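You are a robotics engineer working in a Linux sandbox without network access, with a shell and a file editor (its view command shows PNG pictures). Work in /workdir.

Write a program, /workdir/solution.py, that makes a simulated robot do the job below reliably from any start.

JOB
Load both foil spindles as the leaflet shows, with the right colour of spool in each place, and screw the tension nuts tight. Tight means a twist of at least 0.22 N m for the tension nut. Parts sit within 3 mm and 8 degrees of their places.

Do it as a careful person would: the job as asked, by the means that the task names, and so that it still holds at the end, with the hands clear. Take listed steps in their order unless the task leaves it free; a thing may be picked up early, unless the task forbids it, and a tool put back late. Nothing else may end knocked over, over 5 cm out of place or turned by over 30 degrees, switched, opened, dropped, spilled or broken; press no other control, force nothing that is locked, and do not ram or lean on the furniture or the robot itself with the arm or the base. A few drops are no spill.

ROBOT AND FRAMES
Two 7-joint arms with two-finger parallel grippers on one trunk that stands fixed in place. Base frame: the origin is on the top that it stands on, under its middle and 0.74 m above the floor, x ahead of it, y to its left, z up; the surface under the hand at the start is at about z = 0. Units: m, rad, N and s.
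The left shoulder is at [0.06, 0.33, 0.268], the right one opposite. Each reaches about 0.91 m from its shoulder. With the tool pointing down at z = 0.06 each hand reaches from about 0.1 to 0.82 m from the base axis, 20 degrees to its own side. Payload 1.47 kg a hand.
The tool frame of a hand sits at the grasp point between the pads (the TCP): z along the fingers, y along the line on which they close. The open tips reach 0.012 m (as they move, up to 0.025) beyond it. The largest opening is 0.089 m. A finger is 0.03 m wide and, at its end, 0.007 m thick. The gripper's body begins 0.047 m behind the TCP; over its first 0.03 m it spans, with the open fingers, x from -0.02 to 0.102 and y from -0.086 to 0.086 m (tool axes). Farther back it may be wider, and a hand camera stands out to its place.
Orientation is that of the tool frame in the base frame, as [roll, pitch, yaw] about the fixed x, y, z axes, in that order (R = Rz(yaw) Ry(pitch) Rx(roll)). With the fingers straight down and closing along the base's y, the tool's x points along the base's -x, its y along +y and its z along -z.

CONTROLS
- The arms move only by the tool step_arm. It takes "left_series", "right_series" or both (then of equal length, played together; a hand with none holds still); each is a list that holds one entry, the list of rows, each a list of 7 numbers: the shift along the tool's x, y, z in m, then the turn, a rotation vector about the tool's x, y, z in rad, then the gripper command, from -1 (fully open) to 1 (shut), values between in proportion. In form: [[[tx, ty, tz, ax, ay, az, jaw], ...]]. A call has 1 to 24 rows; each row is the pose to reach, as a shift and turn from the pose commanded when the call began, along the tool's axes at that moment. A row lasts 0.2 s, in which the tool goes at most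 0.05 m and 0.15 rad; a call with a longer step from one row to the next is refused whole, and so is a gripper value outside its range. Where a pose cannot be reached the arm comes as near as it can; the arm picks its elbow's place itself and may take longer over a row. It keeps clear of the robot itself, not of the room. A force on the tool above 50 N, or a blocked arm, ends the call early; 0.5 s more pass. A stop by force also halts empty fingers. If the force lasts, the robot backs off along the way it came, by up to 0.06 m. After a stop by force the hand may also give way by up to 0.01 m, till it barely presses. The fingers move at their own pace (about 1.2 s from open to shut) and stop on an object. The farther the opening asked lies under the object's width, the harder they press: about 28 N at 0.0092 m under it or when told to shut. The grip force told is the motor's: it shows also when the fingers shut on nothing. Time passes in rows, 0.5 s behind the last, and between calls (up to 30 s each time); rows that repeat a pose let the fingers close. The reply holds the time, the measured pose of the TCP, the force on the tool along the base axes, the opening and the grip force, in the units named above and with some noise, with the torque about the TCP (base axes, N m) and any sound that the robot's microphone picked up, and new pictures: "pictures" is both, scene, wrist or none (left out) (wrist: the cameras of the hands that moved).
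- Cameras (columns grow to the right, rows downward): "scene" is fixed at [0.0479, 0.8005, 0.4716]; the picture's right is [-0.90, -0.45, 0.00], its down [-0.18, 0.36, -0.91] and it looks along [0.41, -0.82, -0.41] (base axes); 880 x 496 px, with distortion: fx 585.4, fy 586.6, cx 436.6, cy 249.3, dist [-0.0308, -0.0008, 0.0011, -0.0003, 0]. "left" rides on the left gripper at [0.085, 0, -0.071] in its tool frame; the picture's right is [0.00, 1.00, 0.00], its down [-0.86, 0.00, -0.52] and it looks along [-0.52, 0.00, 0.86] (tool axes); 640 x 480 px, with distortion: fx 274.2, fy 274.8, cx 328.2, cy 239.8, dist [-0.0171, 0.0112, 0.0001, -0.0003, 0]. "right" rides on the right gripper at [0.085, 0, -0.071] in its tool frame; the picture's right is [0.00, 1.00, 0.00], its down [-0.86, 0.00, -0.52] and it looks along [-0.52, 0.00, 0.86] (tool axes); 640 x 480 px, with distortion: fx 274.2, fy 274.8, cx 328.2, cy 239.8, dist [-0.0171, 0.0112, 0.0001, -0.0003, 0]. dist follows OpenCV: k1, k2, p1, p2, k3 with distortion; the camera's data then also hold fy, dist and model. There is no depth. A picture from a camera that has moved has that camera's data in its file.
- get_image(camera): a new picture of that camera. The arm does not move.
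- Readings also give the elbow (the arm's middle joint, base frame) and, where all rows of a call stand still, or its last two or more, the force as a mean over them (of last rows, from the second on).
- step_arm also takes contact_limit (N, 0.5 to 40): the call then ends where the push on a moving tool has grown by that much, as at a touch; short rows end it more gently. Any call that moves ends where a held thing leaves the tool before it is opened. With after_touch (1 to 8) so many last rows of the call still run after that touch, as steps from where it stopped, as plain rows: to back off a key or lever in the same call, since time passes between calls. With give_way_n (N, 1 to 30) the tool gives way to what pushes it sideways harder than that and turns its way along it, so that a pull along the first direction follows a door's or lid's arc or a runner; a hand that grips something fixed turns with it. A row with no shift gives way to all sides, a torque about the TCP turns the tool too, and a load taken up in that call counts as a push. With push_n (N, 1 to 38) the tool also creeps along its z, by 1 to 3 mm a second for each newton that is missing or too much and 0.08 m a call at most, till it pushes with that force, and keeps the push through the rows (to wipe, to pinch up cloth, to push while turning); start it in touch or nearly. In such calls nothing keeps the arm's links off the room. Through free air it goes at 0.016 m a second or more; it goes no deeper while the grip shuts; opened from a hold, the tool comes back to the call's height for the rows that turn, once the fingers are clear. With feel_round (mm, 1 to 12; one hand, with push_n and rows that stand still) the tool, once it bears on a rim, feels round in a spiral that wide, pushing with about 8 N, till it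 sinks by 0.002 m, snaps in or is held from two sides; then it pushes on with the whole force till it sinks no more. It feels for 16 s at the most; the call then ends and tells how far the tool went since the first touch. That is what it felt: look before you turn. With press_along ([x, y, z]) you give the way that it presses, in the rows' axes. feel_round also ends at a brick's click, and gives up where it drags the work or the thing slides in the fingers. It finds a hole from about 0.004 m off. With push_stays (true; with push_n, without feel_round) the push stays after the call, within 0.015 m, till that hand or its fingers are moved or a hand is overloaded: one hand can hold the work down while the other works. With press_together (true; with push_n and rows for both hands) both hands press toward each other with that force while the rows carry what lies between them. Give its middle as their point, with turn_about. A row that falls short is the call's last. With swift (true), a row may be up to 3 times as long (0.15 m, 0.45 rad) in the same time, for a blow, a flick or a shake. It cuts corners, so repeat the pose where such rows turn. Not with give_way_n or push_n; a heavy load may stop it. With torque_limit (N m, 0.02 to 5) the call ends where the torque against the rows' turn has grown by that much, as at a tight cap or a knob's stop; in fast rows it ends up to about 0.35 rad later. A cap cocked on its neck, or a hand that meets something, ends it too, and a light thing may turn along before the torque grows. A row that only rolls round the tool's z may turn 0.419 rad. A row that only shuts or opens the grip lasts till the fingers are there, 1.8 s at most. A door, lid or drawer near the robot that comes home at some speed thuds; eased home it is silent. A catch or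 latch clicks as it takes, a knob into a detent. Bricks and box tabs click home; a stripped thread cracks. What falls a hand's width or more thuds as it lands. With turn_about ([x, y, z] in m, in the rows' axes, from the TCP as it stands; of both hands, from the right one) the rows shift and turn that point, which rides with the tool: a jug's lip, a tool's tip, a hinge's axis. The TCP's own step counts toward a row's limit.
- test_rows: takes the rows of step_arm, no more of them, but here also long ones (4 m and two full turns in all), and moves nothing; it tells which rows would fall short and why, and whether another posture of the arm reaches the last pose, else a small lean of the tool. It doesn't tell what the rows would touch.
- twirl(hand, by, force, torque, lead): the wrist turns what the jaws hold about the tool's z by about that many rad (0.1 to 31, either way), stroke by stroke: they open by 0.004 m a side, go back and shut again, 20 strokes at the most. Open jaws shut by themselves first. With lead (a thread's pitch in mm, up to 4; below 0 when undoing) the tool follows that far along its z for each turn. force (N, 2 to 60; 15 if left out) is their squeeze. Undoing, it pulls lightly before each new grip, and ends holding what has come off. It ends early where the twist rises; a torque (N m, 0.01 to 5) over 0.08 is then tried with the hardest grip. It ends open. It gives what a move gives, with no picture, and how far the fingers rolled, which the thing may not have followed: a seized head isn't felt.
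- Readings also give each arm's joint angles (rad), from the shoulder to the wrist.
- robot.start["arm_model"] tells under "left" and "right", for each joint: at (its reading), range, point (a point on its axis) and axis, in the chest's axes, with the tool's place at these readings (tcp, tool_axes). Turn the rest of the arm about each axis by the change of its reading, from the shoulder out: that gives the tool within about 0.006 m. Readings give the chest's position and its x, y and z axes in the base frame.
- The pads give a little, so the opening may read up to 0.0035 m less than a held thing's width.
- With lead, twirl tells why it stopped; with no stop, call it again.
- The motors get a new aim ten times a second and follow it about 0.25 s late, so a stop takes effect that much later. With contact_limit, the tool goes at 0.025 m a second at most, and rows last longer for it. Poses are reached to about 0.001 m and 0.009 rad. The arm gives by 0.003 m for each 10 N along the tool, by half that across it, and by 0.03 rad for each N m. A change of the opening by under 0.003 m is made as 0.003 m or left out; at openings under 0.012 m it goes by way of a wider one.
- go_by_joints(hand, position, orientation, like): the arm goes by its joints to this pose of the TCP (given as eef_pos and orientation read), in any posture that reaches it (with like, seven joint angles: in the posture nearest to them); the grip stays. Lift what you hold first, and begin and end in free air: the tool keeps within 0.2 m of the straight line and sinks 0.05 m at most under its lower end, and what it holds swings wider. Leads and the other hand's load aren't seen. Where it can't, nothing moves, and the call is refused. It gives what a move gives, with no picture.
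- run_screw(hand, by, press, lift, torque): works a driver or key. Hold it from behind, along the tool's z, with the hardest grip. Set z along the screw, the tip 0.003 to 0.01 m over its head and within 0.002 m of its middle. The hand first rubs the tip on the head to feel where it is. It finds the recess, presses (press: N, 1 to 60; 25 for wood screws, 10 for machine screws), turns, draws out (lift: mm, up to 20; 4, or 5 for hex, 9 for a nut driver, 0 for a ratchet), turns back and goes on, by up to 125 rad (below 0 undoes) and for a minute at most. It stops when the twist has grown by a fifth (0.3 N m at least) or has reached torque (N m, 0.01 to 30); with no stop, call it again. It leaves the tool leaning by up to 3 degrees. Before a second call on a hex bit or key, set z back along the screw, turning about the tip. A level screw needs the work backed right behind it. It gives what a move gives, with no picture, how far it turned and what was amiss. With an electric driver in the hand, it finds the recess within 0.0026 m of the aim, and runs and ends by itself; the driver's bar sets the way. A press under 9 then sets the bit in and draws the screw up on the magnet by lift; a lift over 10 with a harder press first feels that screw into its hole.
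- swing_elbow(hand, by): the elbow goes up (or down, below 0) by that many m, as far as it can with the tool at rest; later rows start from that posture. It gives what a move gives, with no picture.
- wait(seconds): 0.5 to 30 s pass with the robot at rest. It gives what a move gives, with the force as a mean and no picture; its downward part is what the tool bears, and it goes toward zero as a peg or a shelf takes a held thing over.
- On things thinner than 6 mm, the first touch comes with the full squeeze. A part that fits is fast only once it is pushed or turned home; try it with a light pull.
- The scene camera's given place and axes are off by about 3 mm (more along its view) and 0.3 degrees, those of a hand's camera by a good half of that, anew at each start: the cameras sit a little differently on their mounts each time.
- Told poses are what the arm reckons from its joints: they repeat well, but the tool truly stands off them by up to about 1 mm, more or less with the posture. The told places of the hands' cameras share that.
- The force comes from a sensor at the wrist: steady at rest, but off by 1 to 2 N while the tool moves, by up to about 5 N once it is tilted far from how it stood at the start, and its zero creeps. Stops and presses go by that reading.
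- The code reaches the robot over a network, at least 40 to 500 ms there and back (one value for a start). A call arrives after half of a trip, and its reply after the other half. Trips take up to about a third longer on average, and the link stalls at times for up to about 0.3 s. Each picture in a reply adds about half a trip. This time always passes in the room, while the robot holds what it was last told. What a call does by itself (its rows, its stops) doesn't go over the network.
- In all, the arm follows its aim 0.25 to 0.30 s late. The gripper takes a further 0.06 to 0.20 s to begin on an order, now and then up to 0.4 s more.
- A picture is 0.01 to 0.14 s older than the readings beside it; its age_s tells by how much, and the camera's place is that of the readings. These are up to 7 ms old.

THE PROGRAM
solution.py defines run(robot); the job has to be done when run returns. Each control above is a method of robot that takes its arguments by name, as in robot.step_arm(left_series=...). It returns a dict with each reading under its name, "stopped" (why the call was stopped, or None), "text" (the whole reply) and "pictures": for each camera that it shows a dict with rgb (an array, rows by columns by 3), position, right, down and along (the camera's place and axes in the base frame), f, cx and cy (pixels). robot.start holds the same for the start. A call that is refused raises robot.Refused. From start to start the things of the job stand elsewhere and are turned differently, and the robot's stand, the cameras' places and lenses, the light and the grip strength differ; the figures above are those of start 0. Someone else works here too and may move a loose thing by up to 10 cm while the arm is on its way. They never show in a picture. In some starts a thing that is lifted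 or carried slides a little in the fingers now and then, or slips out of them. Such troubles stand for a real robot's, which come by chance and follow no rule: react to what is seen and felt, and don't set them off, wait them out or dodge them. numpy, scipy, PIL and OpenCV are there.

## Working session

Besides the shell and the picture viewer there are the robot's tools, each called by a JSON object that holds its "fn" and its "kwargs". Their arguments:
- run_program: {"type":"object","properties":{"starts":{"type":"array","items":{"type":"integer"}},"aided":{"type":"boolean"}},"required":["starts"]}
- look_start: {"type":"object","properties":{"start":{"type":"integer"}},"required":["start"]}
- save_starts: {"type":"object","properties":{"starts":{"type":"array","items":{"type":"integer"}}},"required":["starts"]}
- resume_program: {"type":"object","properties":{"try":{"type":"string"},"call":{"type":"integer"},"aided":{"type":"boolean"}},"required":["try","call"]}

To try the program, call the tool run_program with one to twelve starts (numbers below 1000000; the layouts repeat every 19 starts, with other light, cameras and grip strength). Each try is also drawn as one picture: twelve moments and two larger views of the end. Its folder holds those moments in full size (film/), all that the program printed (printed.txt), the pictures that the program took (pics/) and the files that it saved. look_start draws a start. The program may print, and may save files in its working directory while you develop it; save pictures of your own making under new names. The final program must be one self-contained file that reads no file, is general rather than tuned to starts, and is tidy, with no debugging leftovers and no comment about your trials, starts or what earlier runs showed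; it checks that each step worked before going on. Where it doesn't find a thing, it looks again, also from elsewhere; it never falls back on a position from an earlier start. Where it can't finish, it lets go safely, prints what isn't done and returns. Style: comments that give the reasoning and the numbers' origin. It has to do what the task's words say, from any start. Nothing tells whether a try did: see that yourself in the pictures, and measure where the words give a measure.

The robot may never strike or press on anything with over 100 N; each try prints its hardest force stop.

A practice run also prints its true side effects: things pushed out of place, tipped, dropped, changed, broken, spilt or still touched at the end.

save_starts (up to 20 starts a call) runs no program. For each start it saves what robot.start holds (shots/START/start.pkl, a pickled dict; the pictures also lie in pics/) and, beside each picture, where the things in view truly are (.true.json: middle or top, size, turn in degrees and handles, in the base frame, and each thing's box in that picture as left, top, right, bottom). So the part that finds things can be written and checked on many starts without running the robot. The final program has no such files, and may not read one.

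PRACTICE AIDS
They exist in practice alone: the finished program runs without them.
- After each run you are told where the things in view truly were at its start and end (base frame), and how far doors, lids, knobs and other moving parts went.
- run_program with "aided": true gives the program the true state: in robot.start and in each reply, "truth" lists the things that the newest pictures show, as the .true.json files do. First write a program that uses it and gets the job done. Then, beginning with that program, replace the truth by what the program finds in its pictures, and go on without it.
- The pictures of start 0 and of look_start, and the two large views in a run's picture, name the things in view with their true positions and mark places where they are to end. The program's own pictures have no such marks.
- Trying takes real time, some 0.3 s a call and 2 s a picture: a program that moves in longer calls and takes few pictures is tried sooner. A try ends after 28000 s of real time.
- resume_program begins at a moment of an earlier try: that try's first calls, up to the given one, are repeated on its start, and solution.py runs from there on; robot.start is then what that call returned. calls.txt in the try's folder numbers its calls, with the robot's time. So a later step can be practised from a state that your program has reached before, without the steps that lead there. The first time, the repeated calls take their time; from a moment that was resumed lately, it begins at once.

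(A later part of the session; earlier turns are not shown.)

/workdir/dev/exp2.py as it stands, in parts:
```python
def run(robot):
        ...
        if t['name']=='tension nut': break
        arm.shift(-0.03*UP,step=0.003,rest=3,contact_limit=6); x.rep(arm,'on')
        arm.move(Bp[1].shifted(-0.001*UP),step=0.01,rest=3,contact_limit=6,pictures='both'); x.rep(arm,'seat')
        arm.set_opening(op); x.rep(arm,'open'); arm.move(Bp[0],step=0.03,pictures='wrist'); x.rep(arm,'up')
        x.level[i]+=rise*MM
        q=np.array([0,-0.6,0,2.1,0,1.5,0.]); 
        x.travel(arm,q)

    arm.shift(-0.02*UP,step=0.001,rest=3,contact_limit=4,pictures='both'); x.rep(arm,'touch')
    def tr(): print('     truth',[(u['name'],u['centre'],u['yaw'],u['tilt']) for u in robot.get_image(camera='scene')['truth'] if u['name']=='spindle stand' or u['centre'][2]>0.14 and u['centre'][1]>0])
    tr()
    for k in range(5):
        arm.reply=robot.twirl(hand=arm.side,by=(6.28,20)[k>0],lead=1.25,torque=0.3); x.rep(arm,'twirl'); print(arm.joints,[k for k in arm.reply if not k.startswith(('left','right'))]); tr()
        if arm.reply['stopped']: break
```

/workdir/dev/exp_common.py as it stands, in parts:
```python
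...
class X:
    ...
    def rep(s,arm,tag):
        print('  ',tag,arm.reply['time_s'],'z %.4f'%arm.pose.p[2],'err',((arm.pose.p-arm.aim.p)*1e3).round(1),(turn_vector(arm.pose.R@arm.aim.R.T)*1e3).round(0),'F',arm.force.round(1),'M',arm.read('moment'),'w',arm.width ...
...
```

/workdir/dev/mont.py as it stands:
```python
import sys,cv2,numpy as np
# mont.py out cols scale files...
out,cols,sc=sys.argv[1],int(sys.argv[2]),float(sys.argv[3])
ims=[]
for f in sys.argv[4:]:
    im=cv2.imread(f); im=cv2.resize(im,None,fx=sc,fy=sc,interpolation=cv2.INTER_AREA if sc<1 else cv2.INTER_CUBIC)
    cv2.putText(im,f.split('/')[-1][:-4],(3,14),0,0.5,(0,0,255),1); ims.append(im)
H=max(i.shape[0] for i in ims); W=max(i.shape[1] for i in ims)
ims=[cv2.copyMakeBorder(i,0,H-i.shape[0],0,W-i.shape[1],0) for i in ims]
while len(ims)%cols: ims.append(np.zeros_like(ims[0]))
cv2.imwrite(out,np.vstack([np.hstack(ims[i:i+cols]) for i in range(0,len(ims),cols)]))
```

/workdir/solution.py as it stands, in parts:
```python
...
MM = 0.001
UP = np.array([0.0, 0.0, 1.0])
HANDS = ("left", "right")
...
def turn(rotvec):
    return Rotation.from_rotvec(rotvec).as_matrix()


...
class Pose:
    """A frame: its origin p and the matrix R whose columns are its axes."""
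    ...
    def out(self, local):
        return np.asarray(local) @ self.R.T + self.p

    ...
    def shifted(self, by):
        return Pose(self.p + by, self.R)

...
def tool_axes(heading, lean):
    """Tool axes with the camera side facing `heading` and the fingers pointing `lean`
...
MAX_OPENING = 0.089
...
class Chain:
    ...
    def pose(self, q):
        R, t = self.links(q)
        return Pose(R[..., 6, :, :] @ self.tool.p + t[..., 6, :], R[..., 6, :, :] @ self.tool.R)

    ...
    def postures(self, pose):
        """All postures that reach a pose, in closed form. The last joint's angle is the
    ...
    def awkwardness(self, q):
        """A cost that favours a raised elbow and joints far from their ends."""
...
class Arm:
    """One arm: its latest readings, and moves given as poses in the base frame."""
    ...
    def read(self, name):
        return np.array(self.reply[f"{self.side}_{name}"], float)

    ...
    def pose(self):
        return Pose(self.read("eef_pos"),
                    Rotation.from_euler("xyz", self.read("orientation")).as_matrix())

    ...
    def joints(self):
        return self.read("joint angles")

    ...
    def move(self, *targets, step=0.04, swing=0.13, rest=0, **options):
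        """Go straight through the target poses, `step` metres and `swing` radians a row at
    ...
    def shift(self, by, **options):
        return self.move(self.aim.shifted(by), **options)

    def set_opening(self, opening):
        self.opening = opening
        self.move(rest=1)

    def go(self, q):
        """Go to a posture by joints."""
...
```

View /workdir/runs/008_start2/film.png

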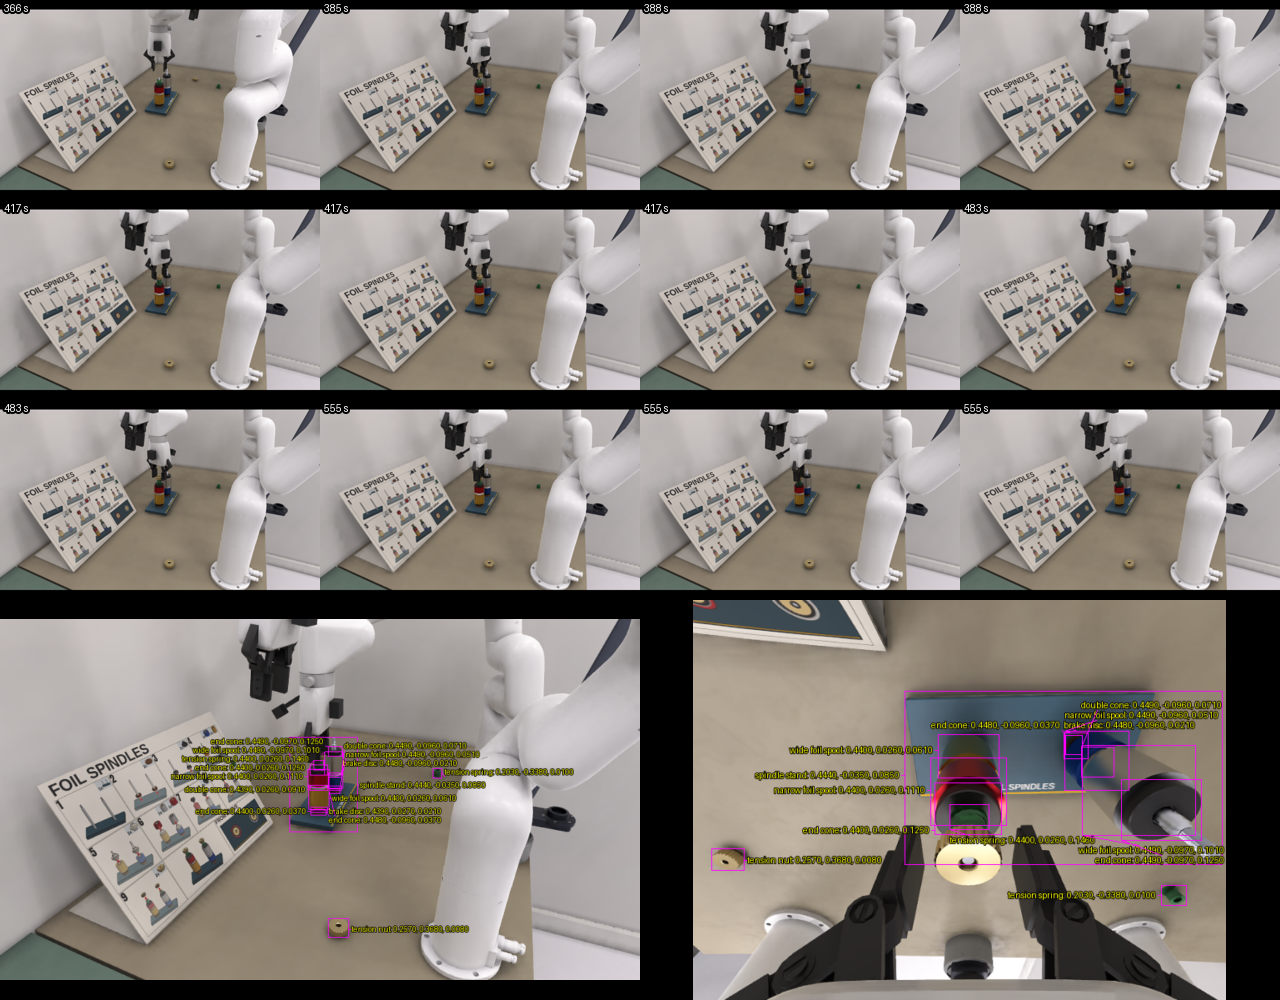

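```bash
cd /workdir; python3 - <<'E'
s=open('dev/exp2.py').read()
s=s[:s.index("    arm.shift(-0.02*UP,step=0.001")]
s+='''
    top=arm.aim
    for off in (1.0,1.6,2.2,2.8):
        arm.move(top.shifted([off*MM,0,0])); arm.shift(-0.02*UP,step=0.0015,rest=2,contact_limit=4); x.rep(arm,'touch %.1f'%off)
        if off<2.5: arm.shift(0.01*UP)
    arm.move(rest=2,push_n=6,feel_round=4); x.rep(arm,'feel'); print(arm.pose.p-top.p)
    def stroke(by,rate,lead,then=None,**kw):
        n=int(np.ceil(abs(by)/rate)); jaw=lambda: float(1-2*arm.opening/MAX_OPENING)
        rows=[[0,0,lead*by*k/n/2/np.pi,0,0,by*k/n,jaw()] for k in range(1,n+1)]
        if then is not None: arm.opening=then; rows.append(rows[-1][:6]+[jaw()])
        arm.reply=robot.step_arm(**{arm.side+'_series':[rows]},**kw)
        arm.aim=arm.pose if arm.reply['stopped'] else Pose(arm.aim.out(rows[-1][:3]),arm.aim.R@turn(rows[-1][3:6]))
        x.rep(arm,'stroke %.2f q7 %.2f'%(by,arm.joints[6])); return not arm.reply['stopped']
    arm.set_opening(0.029)
    try: stroke(2.8-arm.joints[6],0.4,1.25*MM,torque_limit=0.15); lead=1.25*MM
    except robot.Refused as e: print('refused',e); lead=0; stroke(2.8-arm.joints[6],0.4,0,torque_limit=0.15)
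    arm.set_opening(0.044)
    for k in range(8):
        stroke(-5.6,0.4,0,then=0.029)
        if not stroke(5.6,0.4,lead,then=0.044,torque_limit=0.15): break
    print(arm.joints)
    arm.set_opening(0.044); stroke(-arm.joints[6],0.4,0,then=0)
    for lim in (0.3,0.3,0.5,2):
        stroke(0.5,0.025,0,torque_limit=lim); arm.move(rest=3); x.rep(arm,'rest')
    arm.set_opening(0.05); arm.shift(0.05*UP,pictures='both')
'''
open('dev/exp3.py','w').write(s)
E
cat src/10* src/40* src/50* dev/exp_model.py dev/exp_common.py dev/exp3.py > solution.py
```

```text
(no output)
```

{"fn": "resume_program", "kwargs": {"try": "006_start2", "call": 177, "aided": true}}

```text
start 2: the program ran to its end; ended at 500 s after 50 calls; force stops 0; side effects: none; picture: runs/009_start2/film.png
truly, at the start (base frame, m): spindle stand middle [0.444, -0.035, 0.085], turned -86.0 degrees; brake disc middle [0.36, 0.343, 0.005], turned -30.0 degrees; end cone middle [0.159, 0.043, 0.011], turned -55.0 degrees; wide foil spool middle [0.553, -0.209, 0.025], turned 108.0 degrees; double cone middle [0.291, 0.084, 0.017], turned -24.0 degrees; narrow foil spool middle [0.311, 0.211, 0.015], turned -163.0 degrees; end cone middle [0.217, 0.179, 0.011], turned -72.0 degrees; tension spring middle [0.415, 0.173, 0.01], turned 36.0 degrees; brake disc middle [0.325, 0.015, 0.005], turned -164.0 degrees; end cone middle [0.358, -0.284, 0.011], turned -9.0 degrees; narrow foil spool middle [0.429, -0.238, 0.015], turned -19.0 degrees; double cone middle [0.497, -0.325, 0.017], turned -152.0 degrees; wide foil spool middle [0.576, 0.052, 0.025], turned 17.0 degrees; end cone middle [0.241, -0.261, 0.011], turned -93.0 degrees; tension spring middle [0.203, -0.338, 0.01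], turned -94.0 degrees; tension nut middle [0.257, 0.368, 0.008], turned 121.0 degrees
truly, at the end (base frame, m): spindle stand middle [0.444, -0.035, 0.085], turned -86.0 degrees; brake disc middle [0.439, 0.027, 0.021], turned -53.0 degrees; end cone middle [0.439, 0.026, 0.037], turned 26.0 degrees; wide foil spool middle [0.44, 0.026, 0.061], turned 139.0 degrees; double cone middle [0.439, 0.026, 0.091], turned -54.0 degrees; narrow foil spool middle [0.44, 0.026, 0.111], turned 168.0 degrees; end cone middle [0.44, 0.027, 0.125], turned -102.0 degrees; tension spring middle [0.439, 0.026, 0.146], turned 21.0 degrees; brake disc middle [0.448, -0.096, 0.021], turned -167.0 degrees; end cone middle [0.448, -0.096, 0.037], turned 0.0 degrees; narrow foil spool middle [0.449, -0.096, 0.051], turned -3.0 degrees; double cone middle [0.448, -0.096, 0.071], turned -122.0 degrees; wide foil spool middle [0.449, -0.096, 0.101], turned -12.0 degrees; end cone middle [0.448, -0.097, 0.125], turned -73.0 degrees; tension spring middle [0.203, -0.338, 0.01], turned -94.0 degrees; tension nut middle [0.257, 0.368, 0.008], turned 121.0 degrees
0.06  0.02 -0.02] w 0.0441 0.0 
   stroke -5.60 q7 -2.73 441.4 z 0.1874 err [-0.3 -0.4  0.5] [ 2. -2.  0.] F [ 0.3 -0.7 -0.5] M [0.09 0.07 0.  ] w 0.0328 11.1 
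   stroke 5.60 q7 2.78 445.4 z 0.1857 err [-0.3  0.1 -0. ] [-2.  1.  3.] F [ 0.4 -0.1 -0.3] M [ 0.    0.06 -0.01] w 0.0437 0.0 
   stroke -5.60 q7 -2.73 450.4 z 0.1865 err [-0.3 -0.4  0.8] [ 1.  1. -4.] F [-0.1 -1.2  1.8] M [ 0.03  0.07 -0.05] w 0.034 16.0 
   stroke 5.60 q7 2.78 455.4 z 0.1845 err [-0.1 -0.1 -0.1] [-3. -0.  3.] F [-0.1 -0.3 -0.8] M [ 0.03 -0.01 -0.02] w 0.0441 0.2 
   stroke -5.60 q7 -2.73 460.5 z 0.1843 err [-0.2 -0.1 -0.3] [ 0. -0.  3.] F [ 0.3 -0.1 -0.2] M [-0.03  0.04  0.  ] w 0.0328 11.0 
   stroke 5.60 q7 2.78 464.8 z 0.1830 err [-0.   0.  -0.5] [-2.  1.  2.] F [ 0.1 -0.5 -0.6] M [0.04 0.02 0.  ] w 0.0437 0.0 
   stroke -5.60 q7 -2.72 469.9 z 0.1831 err [-0.2  0.  -0.4] [-1. -3.  1.] F [ 0.4 -0.1 -0.4] M [ 0.    0.1  -0.03] w 0.0336 13.7 
   stroke 5.60 q7 0.73 472.6 z 0.1821 err [0. 0. 0.] [0. 0. 0.] F [ 0.4 -0.3 -0.8] M [-0.05  0.06 -0.09] w 0.034 13.7 stopped in row 10 (right hand): the torque grew by the amount asked; the commanded pose is now the measured one
[ 0.599  0.215  0.173  1.913 -0.052  1.021  0.728]
   stroke -0.72 q7 0.01 476.2 z 0.1821 err [-0.3  0.   0. ] [ 2. -1. 13.] F [-0.1 -1.1  0.1] M [ 0.01 -0.02  0.04] w 0.0332 28.1 
   stroke 0.50 q7 0.08 478.2 z 0.1821 err [0. 0. 0.] [0. 0. 0.] F [ 0.2 -0.2 -1. ] M [-0.02  0.03 -0.01] w 0.0332 28.0 stopped in row 4 (right hand): the torque grew by the amount asked; the commanded pose is now the measured one
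   rest 479.6 z 0.1821 err [0. 0. 0.] [ 1. -1.  2.] F [ 0.3 -0.2 -0.9] M [0.02 0.04 0.  ] w 0.0332 27.9 
   stroke 0.50 q7 0.10 480.7 z 0.1821 err [0. 0. 0.] [0. 0. 0.] F [ 0.6  0.2 -0.6] M [ 0.05  0.07 -0.15] w 0.0328 28.1 stopped in row 3 (right hand): the torque grew by the amount asked; the commanded pose is now the measured one
   rest 482.1 z 0.1821 err [0. 0. 0.] [1. 1. 4.] F [ 0.6  0.1 -0.5] M [ 0.02  0.04 -0.12] w 0.0328 27.9 
   stroke 0.50 q7 0.58 488.8 z 0.1817 err [-0.1  0.  -0.4] [-0.  2. 10.] F [-0.2  0.2 -0.6] M [-0.04 -0.04  0.12] w 0.0336 27.8 
   rest 490.1 z 0.1817 err [-0.1  0.  -0.4] [-1.  1.  8.] F [-0.3  0.2 -0.6] M [ 0.   -0.03  0.02] w 0.0336 27.5 
   stroke 0.50 q7 1.07 495.7 z 0.1819 err [-0.7  0.1 -0.2] [-0.  4. 11.] F [-0.4 -0.4 -0.7] M [ 0.05 -0.04  0.05] w 0.0336 27.9 
   rest 497.0 z 0.1819 err [-0.7  0.1 -0.2] [-0.  4. 11.] F [ 0.2  0.1 -0.6] M [ 0.01 -0.01  0.06] w 0.0336 27.9
```

```bash
cd /workdir; tail -n +9 runs/009_start2/printed.txt | cut -c1-330 | head -16
```

```text
   above 384.6 z 0.2005 err [ 0.1 -0.1  0.1] [-1.  1. -0.] F [ 0.5 -0.4 -1.9] M [ 0.03  0.04 -0.02] w 0.0328 28.4 
     truth [] [0.4397 0.0259 0.    ]
   touch 1.0 387.7 z 0.1964 err [0. 0. 0.] [0. 0. 0.] F [-0.1 -0.6 -0.5] M [0.01 0.05 0.  ] w 0.0328 28.0 stopped in row 6 (right hand): the force on the tool changed by as much as was asked; the commanded pose now lies on the row's line, as far along as the tool got
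   touch 1.6 391.6 z 0.1964 err [0. 0. 0.] [0. 0. 0.] F [ 0.2 -0.5 -0.3] M [ 0.02  0.07 -0.01] w 0.0328 27.7 stopped in row 7 (right hand): the force on the tool changed by as much as was asked; the commanded pose now lies on the row's line, as far along as the tool got
   touch 2.2 395.4 z 0.1963 err [0. 0. 0.] [0. 0. 0.] F [ 0.2 -0.2 -0.3] M [-0.02  0.07 -0.01] w 0.0328 28.3 stopped in row 6 (right hand): the force on the tool changed by as much as was asked; the commanded pose now lies on the row's line, as far along as the tool got
   touch 2.8 399.3 z 0.1961 err [0. 0. 0.] [0. 0. 0.] F [ 0.2 -0.2 -0.1] M [ 0.05  0.04 -0.01] w 0.0328 27.8 stopped in row 6 (right hand): the force on the tool changed by as much as was asked; the commanded pose now lies on the row's line, as far along as the tool got
   feel 404.4 z 0.1905 err [0. 0. 0.] [0. 0. 0.] F [-0.2 -0.8  3.4] M [0.12 0.05 0.  ] w 0.0328 28.2 the right tool went since the first touch: [-0.004, 0.0012, -0.0058] | stopped in row 2 (right hand): it sank and bears again, or is held from two sides; the commanded pose is now the measured one
[-0.0013  0.0012 -0.0099]
   stroke 1.50 q7 2.78 407.4 z 0.1901 err [ 0.2  0.1 -0.1] [-1. -2.  2.] F [ 0.4 -0.2 -0.8] M [ 0.1   0.16 -0.01] w 0.0328 11.8 
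   stroke -5.60 q7 -2.73 413.1 z 0.1906 err [0.4 0.1 0.4] [ 4. -1.  3.] F [ 0.1 -1.  -0.3] M [ 0.09  0.01 -0.02] w 0.0336 13.3 
   stroke 5.60 q7 2.79 417.2 z 0.1891 err [ 0.1 -0.1  0. ] [0. 0. 1.] F [ 0.4 -0.4 -0.8] M [ 0.04  0.05 -0.02] w 0.0443 0.1 
   stroke -5.60 q7 -2.73 422.3 z 0.1892 err [-0.3 -0.4  0.1] [ 4. -1. -1.] F [-0.1 -0.5  0.1] M [ 0.05 -0.02 -0.02] w 0.0336 13.4 
   stroke 5.60 q7 2.78 426.8 z 0.1875 err [-0.   0.2 -0.5] [-1.  2.  2.] F [ 0.5 -0.3 -0.8] M [ 0.02  0.07 -0.03] w 0.0437 0.1 
   stroke -5.60 q7 -2.73 432.1 z 0.1879 err [-0.2 -0.1 -0.1] [-0. -4.  1.] F [ 0.8 -0.6 -0.4] M [ 0.06  0.11 -0.01] w 0.0336 13.8 
   stroke 5.60 q7 2.79 436.4 z 0.1867 err [-0.3  0.1 -0.2] [-1. -2.  0.] F [ 0.1 -0.6 -0.6] M [ 0.06  0.02 -0.02] w 0.0441 0.0 
   stroke -5.60 q7 -2.73 441.4 z 0.1874 err [-0.3 -0.4  0.5] [ 2. -2.  0.] F [ 0.3 -0.7 -0.5] M [0.09 0.07 0.  ] w 0.0328 11.1 
```

```bash
cd /workdir; df -h . | tail -1; cat > dev/rec.py <<'E'

import pickle as _pickle, time as _time
class _Rec:
    """Practice only: records every call and reply."""
    def __init__(s,robot):
        s._r=robot; s.start=robot.start; s.Refused=robot.Refused; s._f=open('log.pkl','wb'); s._n=0; s._put('start',{},robot.start)
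    def _put(s,name,kw,r):
        r=dict(r)
        if r.get('pictures'): r['pictures']={c:{**{k:v for k,v in p.items() if k!='rgb'},'sum':int(p['rgb'].astype('int64').sum())} for c,p in r['pictures'].items()}
        _pickle.dump((name,kw,r),s._f); s._f.flush()
    def __getattr__(s,name):
        def f(**kw):
            try: r=getattr(s._r,name)(**kw)
            except s.Refused as e: s._put(name,kw,{'refused':str(e)}); raise
            s._n+=1; s.last=r; s._put(name,kw,r); return r
        return f
_run=run
def run(robot): _run(_Rec(robot))
E
cat > dev/exp4.py <<'E'
def run(robot):
    arms=[Arm(robot,h) for h in HANDS]
    for arm in arms:
        y=np.sign(arm.chain.shoulder[1])*0.2
        Q=arm.chain.postures(Pose(np.array([0.25,y,0.38]),tool_axes(np.arctan2(y-arm.chain.shoulder[1],0.19),0)))
        q=Q[arm.chain.awkwardness(Q).argmin()]; s=np.sign(arm.joints[6]); q[6]=2.1*s
        arm.go(q); robot.get_image(camera=arm.side); print(q.round(2),arm.joints)
        for k in range(2):
            arm.move(Pose(arm.aim.p,arm.aim.R@turn([0,0,-s*arm.chain.axes[6,2]*2.1])),swing=0.4,pictures='wrist')
    robot.get_image(camera='scene')
E
cat src/10* src/40* src/50* dev/exp4.py dev/rec.py > solution.py
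```

```text
/dev/vda        252G  1.6G   80G   2% /
```

{"fn": "run_program", "kwargs": {"starts": [20,22,29,33], "aided": true}}

```text
start 20: the program ran to its end; ended at 16 s after 9 calls; force stops 0; side effects: none; picture: runs/010_start20/film.png
truly, at the start (base frame, m): spindle stand middle [0.219, 0.065, 0.085], turned -158.0 degrees; wide foil spool middle [0.263, -0.205, 0.025], turned 15.0 degrees; double cone middle [0.319, 0.402, 0.017], turned 122.0 degrees; narrow foil spool middle [0.231, 0.342, 0.015], turned 119.0 degrees; end cone middle [0.209, 0.266, 0.011], turned -97.0 degrees; tension spring middle [0.316, 0.33, 0.01], turned 169.0 degrees; brake disc middle [0.424, -0.017, 0.005], turned 24.0 degrees; end cone middle [0.172, -0.123, 0.011], turned -82.0 degrees; narrow foil spool middle [0.361, -0.25, 0.015], turned -59.0 degrees; double cone middle [0.022, -0.12, 0.017], turned -119.0 degrees; wide foil spool middle [0.28, 0.218, 0.025], turned -172.0 degrees; end cone middle [0.039, -0.233, 0.011], turned -84.0 degrees; tension spring middle [0.253, -0.106, 0.01], turned 0.0 degrees; tension nut middle [0.199, 0.2, 0.008], turned 179.0 degrees; tension nut middle [0.184, -0.239, 0.008], turned -24.0 degrees; spindle leaflet middle [0.473, 0.325, 0.133], turned -93.0 degrees
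truly, at the end (base frame, m): spindle stand middle [0.219, 0.065, 0.085], turned -158.0 degrees; brake disc middle [0.134, 0.459, 0.005], turned 4.0 degrees; end cone middle [-0.02, 0.211, 0.011], turned 89.0 degrees; wide foil spool middle [0.263, -0.205, 0.025], turned 15.0 degrees; double cone middle [0.319, 0.402, 0.017], turned 122.0 degrees; narrow foil spool middle [0.231, 0.342, 0.015], turned 119.0 degrees; end cone middle [0.209, 0.266, 0.011], turned -97.0 degrees; tension spring middle [0.316, 0.33, 0.01], turned 169.0 degrees; brake disc middle [0.424, -0.017, 0.005], turned 24.0 degrees; end cone middle [0.172, -0.123, 0.011], turned -82.0 degrees; narrow foil spool middle [0.361, -0.25, 0.015], turned -59.0 degrees; double cone middle [0.022, -0.12, 0.017], turned -119.0 degrees; wide foil spool middle [0.28, 0.218, 0.025], turned -172.0 degrees; end cone middle [0.039, -0.233, 0.011], turned -84.0 degrees; tension spring middle [0.253, -0.106, 0.01], turned 0.0 degrees; tension nut middle [0.199, 0.2, 0.008], turned 179.0 degrees
[ 0.64 -0.81 -0.02  2.26 -0.02  1.69  2.1 ] [ 0.583 -0.812  0.01   2.258  0.007  1.696  2.065]
[ 0.64 -0.81 -0.02  2.26 -0.02  1.69 -2.1 ] [ 0.658 -0.815 -0.031  2.26  -0.023  1.693 -2.089]

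start 22: the program ran to its end; ended at 16 s after 9 calls; force stops 0; side effects: none; picture: runs/010_start22/film.png
truly, at the start (base frame, m): spindle stand middle [0.167, -0.144, 0.085], turned 8.0 degrees; brake disc middle [0.426, -0.142, 0.005], turned -164.0 degrees; end cone middle [0.144, -0.028, 0.011], turned -146.0 degrees; wide foil spool middle [0.507, -0.286, 0.025], turned -103.0 degrees; double cone middle [0.122, 0.094, 0.017], turned -81.0 degrees; narrow foil spool middle [0.304, 0.197, 0.015], turned 174.0 degrees; end cone middle [0.212, 0.214, 0.011], turned -114.0 degrees; tension spring middle [0.478, -0.077, 0.01], turned 52.0 degrees; brake disc middle [0.335, -0.495, 0.005], turned 18.0 degrees; end cone middle [0.276, -0.323, 0.011], turned -10.0 degrees; narrow foil spool middle [0.376, -0.39, 0.015], turned -41.0 degrees; double cone middle [0.414, -0.271, 0.017], turned 119.0 degrees; wide foil spool middle [0.328, 0.102, 0.025], turned -176.0 degrees; tension spring middle [0.518, -0.154, 0.01], turned 169.0 degrees; tension nut middle [0.285, 0.299, 0.008], turned 40.0 degrees; tension nut middle [0.255, -0.454, 0.008], turned -98.0 degrees
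truly, at the end (base frame, m): spindle stand middle [0.167, -0.144, 0.085], turned 8.0 degrees; brake disc middle [0.426, -0.142, 0.005], turned -164.0 degrees; end cone middle [0.144, -0.028, 0.011], turned -146.0 degrees; wide foil spool middle [0.507, -0.286, 0.025], turned -103.0 degrees; double cone middle [0.122, 0.094, 0.017], turned -81.0 degrees; narrow foil spool middle [0.304, 0.197, 0.015], turned 174.0 degrees; end cone middle [0.212, 0.214, 0.011], turned -114.0 degrees; tension spring middle [0.478, -0.077, 0.01], turned 52.0 degrees; brake disc middle [0.335, -0.495, 0.005], turned 18.0 degrees; end cone middle [0.276, -0.323, 0.011], turned -10.0 degrees; narrow foil spool middle [0.376, -0.39, 0.015], turned -41.0 degrees; double cone middle [0.414, -0.271, 0.017], turned 119.0 degrees; wide foil spool middle [0.328, 0.102, 0.025], turned -176.0 degrees; end cone middle [0.106, -0.431, 0.011], turned -125.0 degrees; tension spring middle [0.518, -0.154, 0.01], turned 169.0 degrees; tension nut middle [0.285, 0.299, 0.008], turned 40.0 degrees
[ 0.64 -0.81 -0.02  2.26 -0.02  1.69 -2.1 ] [ 0.663 -0.81  -0.033  2.258 -0.026  1.695 -2.087]
[ 0.64 -0.81 -0.02  2.26 -0.02  1.69 -2.1 ] [ 0.661 -0.815 -0.03   2.26  -0.028  1.693 -2.086]

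start 29: the program ran to its end; ended at 10 s after 9 calls; force stops 0; side effects: none; picture: runs/010_start29/film.png
truly, at the start (base frame, m): spindle stand middle [0.231, -0.129, 0.085], turned -138.0 degrees; brake disc middle [0.137, -0.077, 0.005], turned -1.0 degrees; end cone middle [0.17, 0.036, 0.011], turned 161.0 degrees; wide foil spool middle [0.25, -0.403, 0.025], turned -38.0 degrees; double cone middle [0.218, 0.163, 0.017], turned -76.0 degrees; narrow foil spool middle [0.393, 0.137, 0.015], turned -121.0 degrees; end cone middle [0.353, 0.206, 0.011], turned -160.0 degrees; tension spring middle [0.101, 0.134, 0.01], turned 129.0 degrees; end cone middle [0.062, 0.084, 0.011], turned 139.0 degrees; narrow foil spool middle [0.037, -0.196, 0.015], turned 81.0 degrees; double cone middle [-0.135, -0.344, 0.017], turned -56.0 degrees; wide foil spool middle [0.323, 0.081, 0.025], turned 67.0 degrees; tension spring middle [-0.134, -0.015, 0.01], turned -112.0 degrees; tension nut middle [0.489, 0.232, 0.008], turned 21.0 degrees; tension nut middle [-0.082, -0.288, 0.008], turned -149.0 degrees; spindle leaflet middle [0.61, 0.012, 0.133], turned -134.0 degrees
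truly, at the end (base frame, m): spindle stand middle [0.231, -0.129, 0.085], turned -138.0 degrees; brake disc middle [0.137, -0.077, 0.005], turned -1.0 degrees; end cone middle [0.17, 0.036, 0.011], turned 161.0 degrees; wide foil spool middle [0.25, -0.403, 0.025], turned -38.0 degrees; double cone middle [0.218, 0.163, 0.017], turned -76.0 degrees; narrow foil spool middle [0.393, 0.137, 0.015], turned -121.0 degrees; end cone middle [0.353, 0.206, 0.011], turned -160.0 degrees; tension spring middle [0.101, 0.134, 0.01], turned 129.0 degrees; brake disc middle [-0.026, -0.112, 0.005], turned -110.0 degrees; end cone middle [0.062, 0.084, 0.011], turned 139.0 degrees; narrow foil spool middle [0.037, -0.196, 0.015], turned 81.0 degrees; wide foil spool middle [0.323, 0.081, 0.025], turned 67.0 degrees; end cone middle [-0.138, -0.109, 0.011], turned -121.0 degrees; tension spring middle [-0.134, -0.015, 0.01], turned -112.0 degrees; tension nut middle [0.489, 0.232, 0.008], turned 21.0 degrees; tension nut middle [-0.082, -0.288, 0.008], turned -149.0 degrees
[ 0.64 -0.81 -0.02  2.26 -0.02  1.69 -2.1 ] [ 0.66  -0.82  -0.033  2.265 -0.023  1.688 -2.096]
[ 0.64 -0.81 -0.02  2.26 -0.02  1.69 -2.1 ] [ 0.665 -0.812 -0.037  2.258 -0.026  1.695 -2.091]

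start 33: the program ran to its end; ended at 11 s after 9 calls; force stops 0; side effects: none; picture: runs/010_start33/film.png
truly, at the start (base frame, m): 
truly, at the end (base frame, m): 
[ 0.64 -0.81 -0.02  2.26 -0.02  1.69 -2.1 ] [ 0.66  -0.813 -0.03   2.26  -0.026  1.693 -2.093]
[ 0.64 -0.81 -0.02  2.26 -0.02  1.69 -2.1 ] [ 0.661 -0.812 -0.035  2.258 -0.023  1.691 -2.096]
```

```bash
cd /workdir; ls runs runs/01*start29
```

```text
runs:
002_start1
003_start2
004_start2
005_start2
006_start2
007_start2
008_start2
009_start2
010_start20
010_start22
010_start29
010_start33

runs/010_start29:
calls.txt
film
film.png
log.pkl
pics
printed.txt
solution.py
```

{"fn": "run_program", "kwargs": {"starts": [38,21,23,24,25,26,27,28,31,32,34,37], "aided": true}}

```text
start 38: the program ran to its end; ended at 12 s after 9 calls; force stops 0; side effects: none; picture: runs/011_start38/film.png
truly, at the start (base frame, m): 
truly, at the end (base frame, m): 
[ 0.64 -0.81 -0.02  2.26 -0.02  1.69 -2.1 ] [ 0.661 -0.819 -0.031  2.264 -0.024  1.689 -2.089]
[ 0.64 -0.81 -0.02  2.26 -0.02  1.69 -2.1 ] [ 0.661 -0.817 -0.031  2.262 -0.026  1.691 -2.086]

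start 21: the program ran to its end; ended at 11 s after 9 calls; force stops 0; side effects: none; picture: runs/011_start21/film.png
truly, at the start (base frame, m): spindle stand middle [0.444, -0.035, 0.085], turned -86.0 degrees; brake disc middle [0.361, 0.343, 0.005], turned -30.0 degrees; end cone middle [0.159, 0.043, 0.011], turned -55.0 degrees; wide foil spool middle [0.553, -0.209, 0.025], turned 108.0 degrees; double cone middle [0.291, 0.084, 0.017], turned -24.0 degrees; narrow foil spool middle [0.311, 0.211, 0.015], turned -163.0 degrees; end cone middle [0.217, 0.179, 0.011], turned -72.0 degrees; tension spring middle [0.416, 0.173, 0.01], turned 36.0 degrees; brake disc middle [0.325, 0.015, 0.005], turned -164.0 degrees; end cone middle [0.358, -0.284, 0.011], turned -9.0 degrees; narrow foil spool middle [0.429, -0.238, 0.015], turned -19.0 degrees; double cone middle [0.497, -0.325, 0.017], turned -152.0 degrees; wide foil spool middle [0.576, 0.052, 0.025], turned 17.0 degrees; end cone middle [0.241, -0.261, 0.011], turned -93.0 degrees; tension spring middle [0.203, -0.338, 0.01], turned -94.0 degrees; tension nut middle [0.257, 0.368, 0.008], turned 121.0 degrees
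truly, at the end (base frame, m): spindle stand middle [0.444, -0.035, 0.085], turned -86.0 degrees; brake disc middle [0.361, 0.343, 0.005], turned -30.0 degrees; end cone middle [0.159, 0.043, 0.011], turned -55.0 degrees; wide foil spool middle [0.553, -0.209, 0.025], turned 108.0 degrees; double cone middle [0.291, 0.084, 0.017], turned -24.0 degrees; narrow foil spool middle [0.311, 0.211, 0.015], turned -163.0 degrees; end cone middle [0.217, 0.179, 0.011], turned -72.0 degrees; tension spring middle [0.416, 0.173, 0.01], turned 36.0 degrees; brake disc middle [0.325, 0.015, 0.005], turned -164.0 degrees; end cone middle [0.358, -0.284, 0.011], turned -9.0 degrees; narrow foil spool middle [0.429, -0.238, 0.015], turned -19.0 degrees; double cone middle [0.497, -0.325, 0.017], turned -152.0 degrees; wide foil spool middle [0.576, 0.052, 0.025], turned 17.0 degrees; end cone middle [0.241, -0.261, 0.011], turned -93.0 degrees; tension spring middle [0.203, -0.338, 0.01], turned -94.0 degrees; tension nut middle [0.257, 0.368, 0.008], turned 121.0 degrees
[ 0.64 -0.81 -0.02  2.26 -0.02  1.69 -2.1 ] [ 0.658 -0.817 -0.031  2.262 -0.024  1.689 -2.091]
[ 0.64 -0.81 -0.02  2.26 -0.02  1.69 -2.1 ] [ 0.663 -0.817 -0.033  2.262 -0.024  1.689 -2.093]

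start 23: the program ran to its end; ended at 14 s after 9 calls; force stops 0; side effects: none; picture: runs/011_start23/film.png
truly, at the start (base frame, m): 
truly, at the end (base frame, m): 
[ 0.64 -0.81 -0.02  2.26 -0.02  1.69 -2.1 ] [ 0.658 -0.812 -0.03   2.258 -0.023  1.693 -2.091]
[ 0.64 -0.81 -0.02  2.26 -0.02  1.69 -2.1 ] [ 0.66  -0.813 -0.03   2.26  -0.026  1.693 -2.093]

start 24: the program ran to its end; ended at 13 s after 9 calls; force stops 0; side effects: none; picture: runs/011_start24/film.png
truly, at the start (base frame, m): spindle stand middle [0.44, 0.099, 0.085], turned 166.0 degrees; brake disc middle [0.243, 0.242, 0.005], turned 143.0 degrees; end cone middle [0.227, 0.13, 0.011], turned -117.0 degrees; wide foil spool middle [0.459, -0.095, 0.025], turned 178.0 degrees; double cone middle [0.182, 0.381, 0.017], turned 78.0 degrees; narrow foil spool middle [0.36, 0.327, 0.015], turned -107.0 degrees; end cone middle [0.234, 0.463, 0.011], turned -119.0 degrees; tension spring middle [0.392, 0.451, 0.01], turned 169.0 degrees; brake disc middle [0.225, -0.25, 0.005], turned 136.0 degrees; end cone middle [0.211, 0.056, 0.011], turned -176.0 degrees; narrow foil spool middle [0.564, -0.12, 0.015], turned 89.0 degrees; wide foil spool middle [0.349, 0.238, 0.025], turned 146.0 degrees; tension spring middle [0.412, -0.038, 0.01], turned -8.0 degrees; tension nut middle [0.304, 0.462, 0.008], turned -156.0 degrees; tension nut middle [0.335, -0.1, 0.008], turned 135.0 degrees; spindle leaflet middle [0.538, 0.459, 0.133], turned -91.0 degrees
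truly, at the end (base frame, m): spindle stand middle [0.44, 0.099, 0.085], turned 166.0 degrees; brake disc middle [0.243, 0.242, 0.005], turned 143.0 degrees; end cone middle [0.227, 0.13, 0.011], turned -117.0 degrees; wide foil spool middle [0.459, -0.095, 0.025], turned 178.0 degrees; double cone middle [0.182, 0.381, 0.017], turned 78.0 degrees; narrow foil spool middle [0.36, 0.327, 0.015], turned -107.0 degrees; end cone middle [0.234, 0.463, 0.011], turned -119.0 degrees; tension spring middle [0.392, 0.451, 0.01], turned 169.0 degrees; brake disc middle [0.225, -0.25, 0.005], turned 136.0 degrees; end cone middle [0.211, 0.056, 0.011], turned -176.0 degrees; narrow foil spool middle [0.564, -0.12, 0.015], turned 89.0 degrees; double cone middle [0.134, -0.042, 0.017], turned 67.0 degrees; wide foil spool middle [0.349, 0.238, 0.025], turned 146.0 degrees; end cone middle [0.128, -0.125, 0.011], turned -101.0 degrees; tension spring middle [0.412, -0.038, 0.01], turned -8.0 degrees; tension nut middle [0.304, 0.462, 0.008], turned -156.0 degrees
[ 0.64 -0.81 -0.02  2.26 -0.02  1.69  2.1 ] [ 0.581 -0.808  0.01   2.257  0.007  1.695  2.063]
[ 0.64 -0.81 -0.02  2.26 -0.02  1.69 -2.1 ] [ 0.527 -0.531  0.106  2.053  0.003  1.613 -2.222]

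start 25: the program ran to its end; ended at 14 s after 9 calls; force stops 0; side effects: none; picture: runs/011_start25/film.png
truly, at the start (base frame, m): spindle stand middle [0.518, -0.146, 0.085], turned 92.0 degrees; brake disc middle [0.325, -0.075, 0.005], turned -123.0 degrees; end cone middle [0.263, 0.057, 0.011], turned -61.0 degrees; wide foil spool middle [0.351, -0.26, 0.025], turned -73.0 degrees; double cone middle [0.31, 0.274, 0.017], turned 25.0 degrees; narrow foil spool middle [0.407, 0.161, 0.015], turned -72.0 degrees; end cone middle [0.223, 0.134, 0.011], turned -95.0 degrees; tension spring middle [0.422, -0.056, 0.01], turned 107.0 degrees; brake disc middle [0.26, -0.39, 0.005], turned -18.0 degrees; end cone middle [0.391, -0.546, 0.011], turned -59.0 degrees; narrow foil spool middle [0.415, -0.431, 0.015], turned 77.0 degrees; double cone middle [0.51, -0.336, 0.017], turned 73.0 degrees; wide foil spool middle [0.394, 0.057, 0.025], turned 44.0 degrees; end cone middle [0.264, -0.455, 0.011], turned -89.0 degrees; tension spring middle [0.249, -0.139, 0.01], turned 0.0 degrees; tension nut middle [0.338, 0.194, 0.008], turned -93.0 degrees
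truly, at the end (base frame, m): spindle stand middle [0.518, -0.146, 0.085], turned 92.0 degrees; brake disc middle [0.325, -0.075, 0.005], turned -123.0 degrees; end cone middle [0.263, 0.057, 0.011], turned -61.0 degrees; wide foil spool middle [0.351, -0.26, 0.025], turned -73.0 degrees; double cone middle [0.31, 0.274, 0.017], turned 25.0 degrees; narrow foil spool middle [0.407, 0.161, 0.015], turned -72.0 degrees; end cone middle [0.223, 0.134, 0.011], turned -95.0 degrees; tension spring middle [0.422, -0.056, 0.01], turned 107.0 degrees; brake disc middle [0.26, -0.39, 0.005], turned -18.0 degrees; end cone middle [0.391, -0.546, 0.011], turned -59.0 degrees; narrow foil spool middle [0.415, -0.431, 0.015], turned 77.0 degrees; double cone middle [0.51, -0.336, 0.017], turned 73.0 degrees; wide foil spool middle [0.394, 0.057, 0.025], turned 44.0 degrees; end cone middle [0.264, -0.455, 0.011], turned -89.0 degrees; tension spring middle [0.249, -0.139, 0.01], turned 0.0 degrees; tension nut middle [0.338, 0.194, 0.008], turned -93.0 degrees
[ 0.64 -0.81 -0.02  2.26 -0.02  1.69 -2.1 ] [ 0.648 -0.817 -0.024  2.262 -0.019  1.689 -2.096]
[ 0.65 -0.81 -0.02  2.26 -0.02  1.69 -2.1 ] [ 0.663 -0.812 -0.033  2.258 -0.024  1.695 -2.087]

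start 26: the program ran to its end; ended at 11 s after 9 calls; force stops 0; side effects: none; picture: runs/011_start26/film.png
truly, at the start (base frame, m): spindle stand middle [0.526, -0.144, 0.085], turned 71.0 degrees; brake disc middle [0.39, 0.317, 0.005], turned 65.0 degrees; end cone middle [0.367, -0.237, 0.011], turned -72.0 degrees; wide foil spool middle [0.276, -0.245, 0.025], turned 38.0 degrees; double cone middle [0.226, 0.158, 0.017], turned -74.0 degrees; narrow foil spool middle [0.362, 0.18, 0.015], turned -149.0 degrees; end cone middle [0.134, 0.233, 0.011], turned -115.0 degrees; tension spring middle [0.227, -0.028, 0.01], turned -49.0 degrees; brake disc middle [0.236, -0.318, 0.005], turned -1.0 degrees; end cone middle [0.348, -0.366, 0.011], turned -96.0 degrees; narrow foil spool middle [0.395, -0.463, 0.015], turned 80.0 degrees; double cone middle [0.109, -0.228, 0.017], turned 65.0 degrees; wide foil spool middle [0.342, 0.082, 0.025], turned 104.0 degrees; tension spring middle [0.092, -0.042, 0.01], turned 108.0 degrees; tension nut middle [0.209, 0.036, 0.008], turned 94.0 degrees; tension nut middle [0.236, -0.492, 0.008], turned 5.0 degrees
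truly, at the end (base frame, m): 
[ 0.64 -0.81 -0.02  2.26 -0.02  1.69 -2.1 ] [ 0.663 -0.812 -0.031  2.258 -0.026  1.695 -2.093]
[ 0.64 -0.81 -0.02  2.26 -0.02  1.69 -2.1 ] [ 0.66  -0.815 -0.028  2.262 -0.026  1.693 -2.086]

start 27: the program ran to its end; ended at 11 s after 9 calls; force stops 0; side effects: none; picture: runs/011_start27/film.png
truly, at the start (base frame, m): 
truly, at the end (base frame, m): 
[ 0.64 -0.81 -0.02  2.26 -0.02  1.69 -2.1 ] [ 0.653 -0.815 -0.03   2.262 -0.021  1.691 -2.098]
[ 0.64 -0.81 -0.02  2.26 -0.02  1.69 -2.1 ] [ 0.66  -0.81  -0.031  2.257 -0.026  1.696 -2.091]

start 28: the program ran to its end; ended at 14 s after 9 calls; force stops 0; side effects: none; picture: runs/011_start28/film.png
truly, at the start (base frame, m): 
truly, at the end (base frame, m): 
[ 0.64 -0.81 -0.02  2.26 -0.02  1.69 -2.1 ] [ 0.66  -0.819 -0.03   2.264 -0.024  1.689 -2.091]
[ 0.64 -0.81 -0.02  2.26 -0.02  1.69 -2.1 ] [ 1.213 -0.506 -0.642  2.224 -0.232  1.337 -2.335]

start 31: the program ran to its end; ended at 13 s after 9 calls; force stops 0; side effects: none; picture: runs/011_start31/film.png
truly, at the start (base frame, m): 
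truly, at the end (base frame, m): 
[ 0.64 -0.81 -0.02  2.26 -0.02  1.69 -2.1 ] [ 0.661 -0.813 -0.03   2.26  -0.028  1.693 -2.087]
[ 0.64 -0.81 -0.02  2.26 -0.02  1.69 -2.1 ] [ 0.651 -0.808 -0.023  2.26  -0.026  1.677 -2.096]

start 32: the program ran to its end; ended at 12 s after 9 calls; force stops 0; side effects: none; picture: runs/011_start32/film.png
truly, at the start (base frame, m): 
truly, at the end (base frame, m): 
[ 0.64 -0.81 -0.02  2.26 -0.02  1.69 -2.1 ] [ 0.658 -0.819 -0.031  2.264 -0.023  1.689 -2.093]
[ 0.64 -0.81 -0.02  2.26 -0.02  1.69 -2.1 ] [ 0.661 -0.819 -0.033  2.264 -0.024  1.689 -2.087]

start 34: the program ran to its end; ended at 14 s after 9 calls; force stops 0; side effects: none; picture: runs/011_start34/film.png
truly, at the start (base frame, m): 
truly, at the end (base frame, m): 
[ 0.64 -0.81 -0.02  2.26 -0.02  1.69 -2.1 ] [ 0.66  -0.815 -0.033  2.262 -0.023  1.693 -2.094]
[ 0.64 -0.81 -0.02  2.26 -0.02  1.7  -2.1 ] [ 0.66  -0.812 -0.031  2.26  -0.023  1.693 -2.091]

start 37: the program ran to its end; ended at 15 s after 9 calls; force stops 0; side effects: none; picture: runs/011_start37/film.png
truly, at the start (base frame, m): 
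truly, at the end (base frame, m): 
[ 0.64 -0.81 -0.02  2.26 -0.02  1.69  2.1 ] [ 0.581 -0.813  0.014  2.26   0.005  1.693  2.063]
[ 0.64 -0.81 -0.02  2.26 -0.02  1.69 -2.1 ] [ 0.585 -0.805  0.014  2.258  0.003  1.682 -2.135]
```

```bash
cd /workdir; python3 dev/mont.py dev/a.png 3 1 $(ls runs/010_start29/pics/*.png | grep -v -e scene -e 000_)
```

```text
(no output)
```

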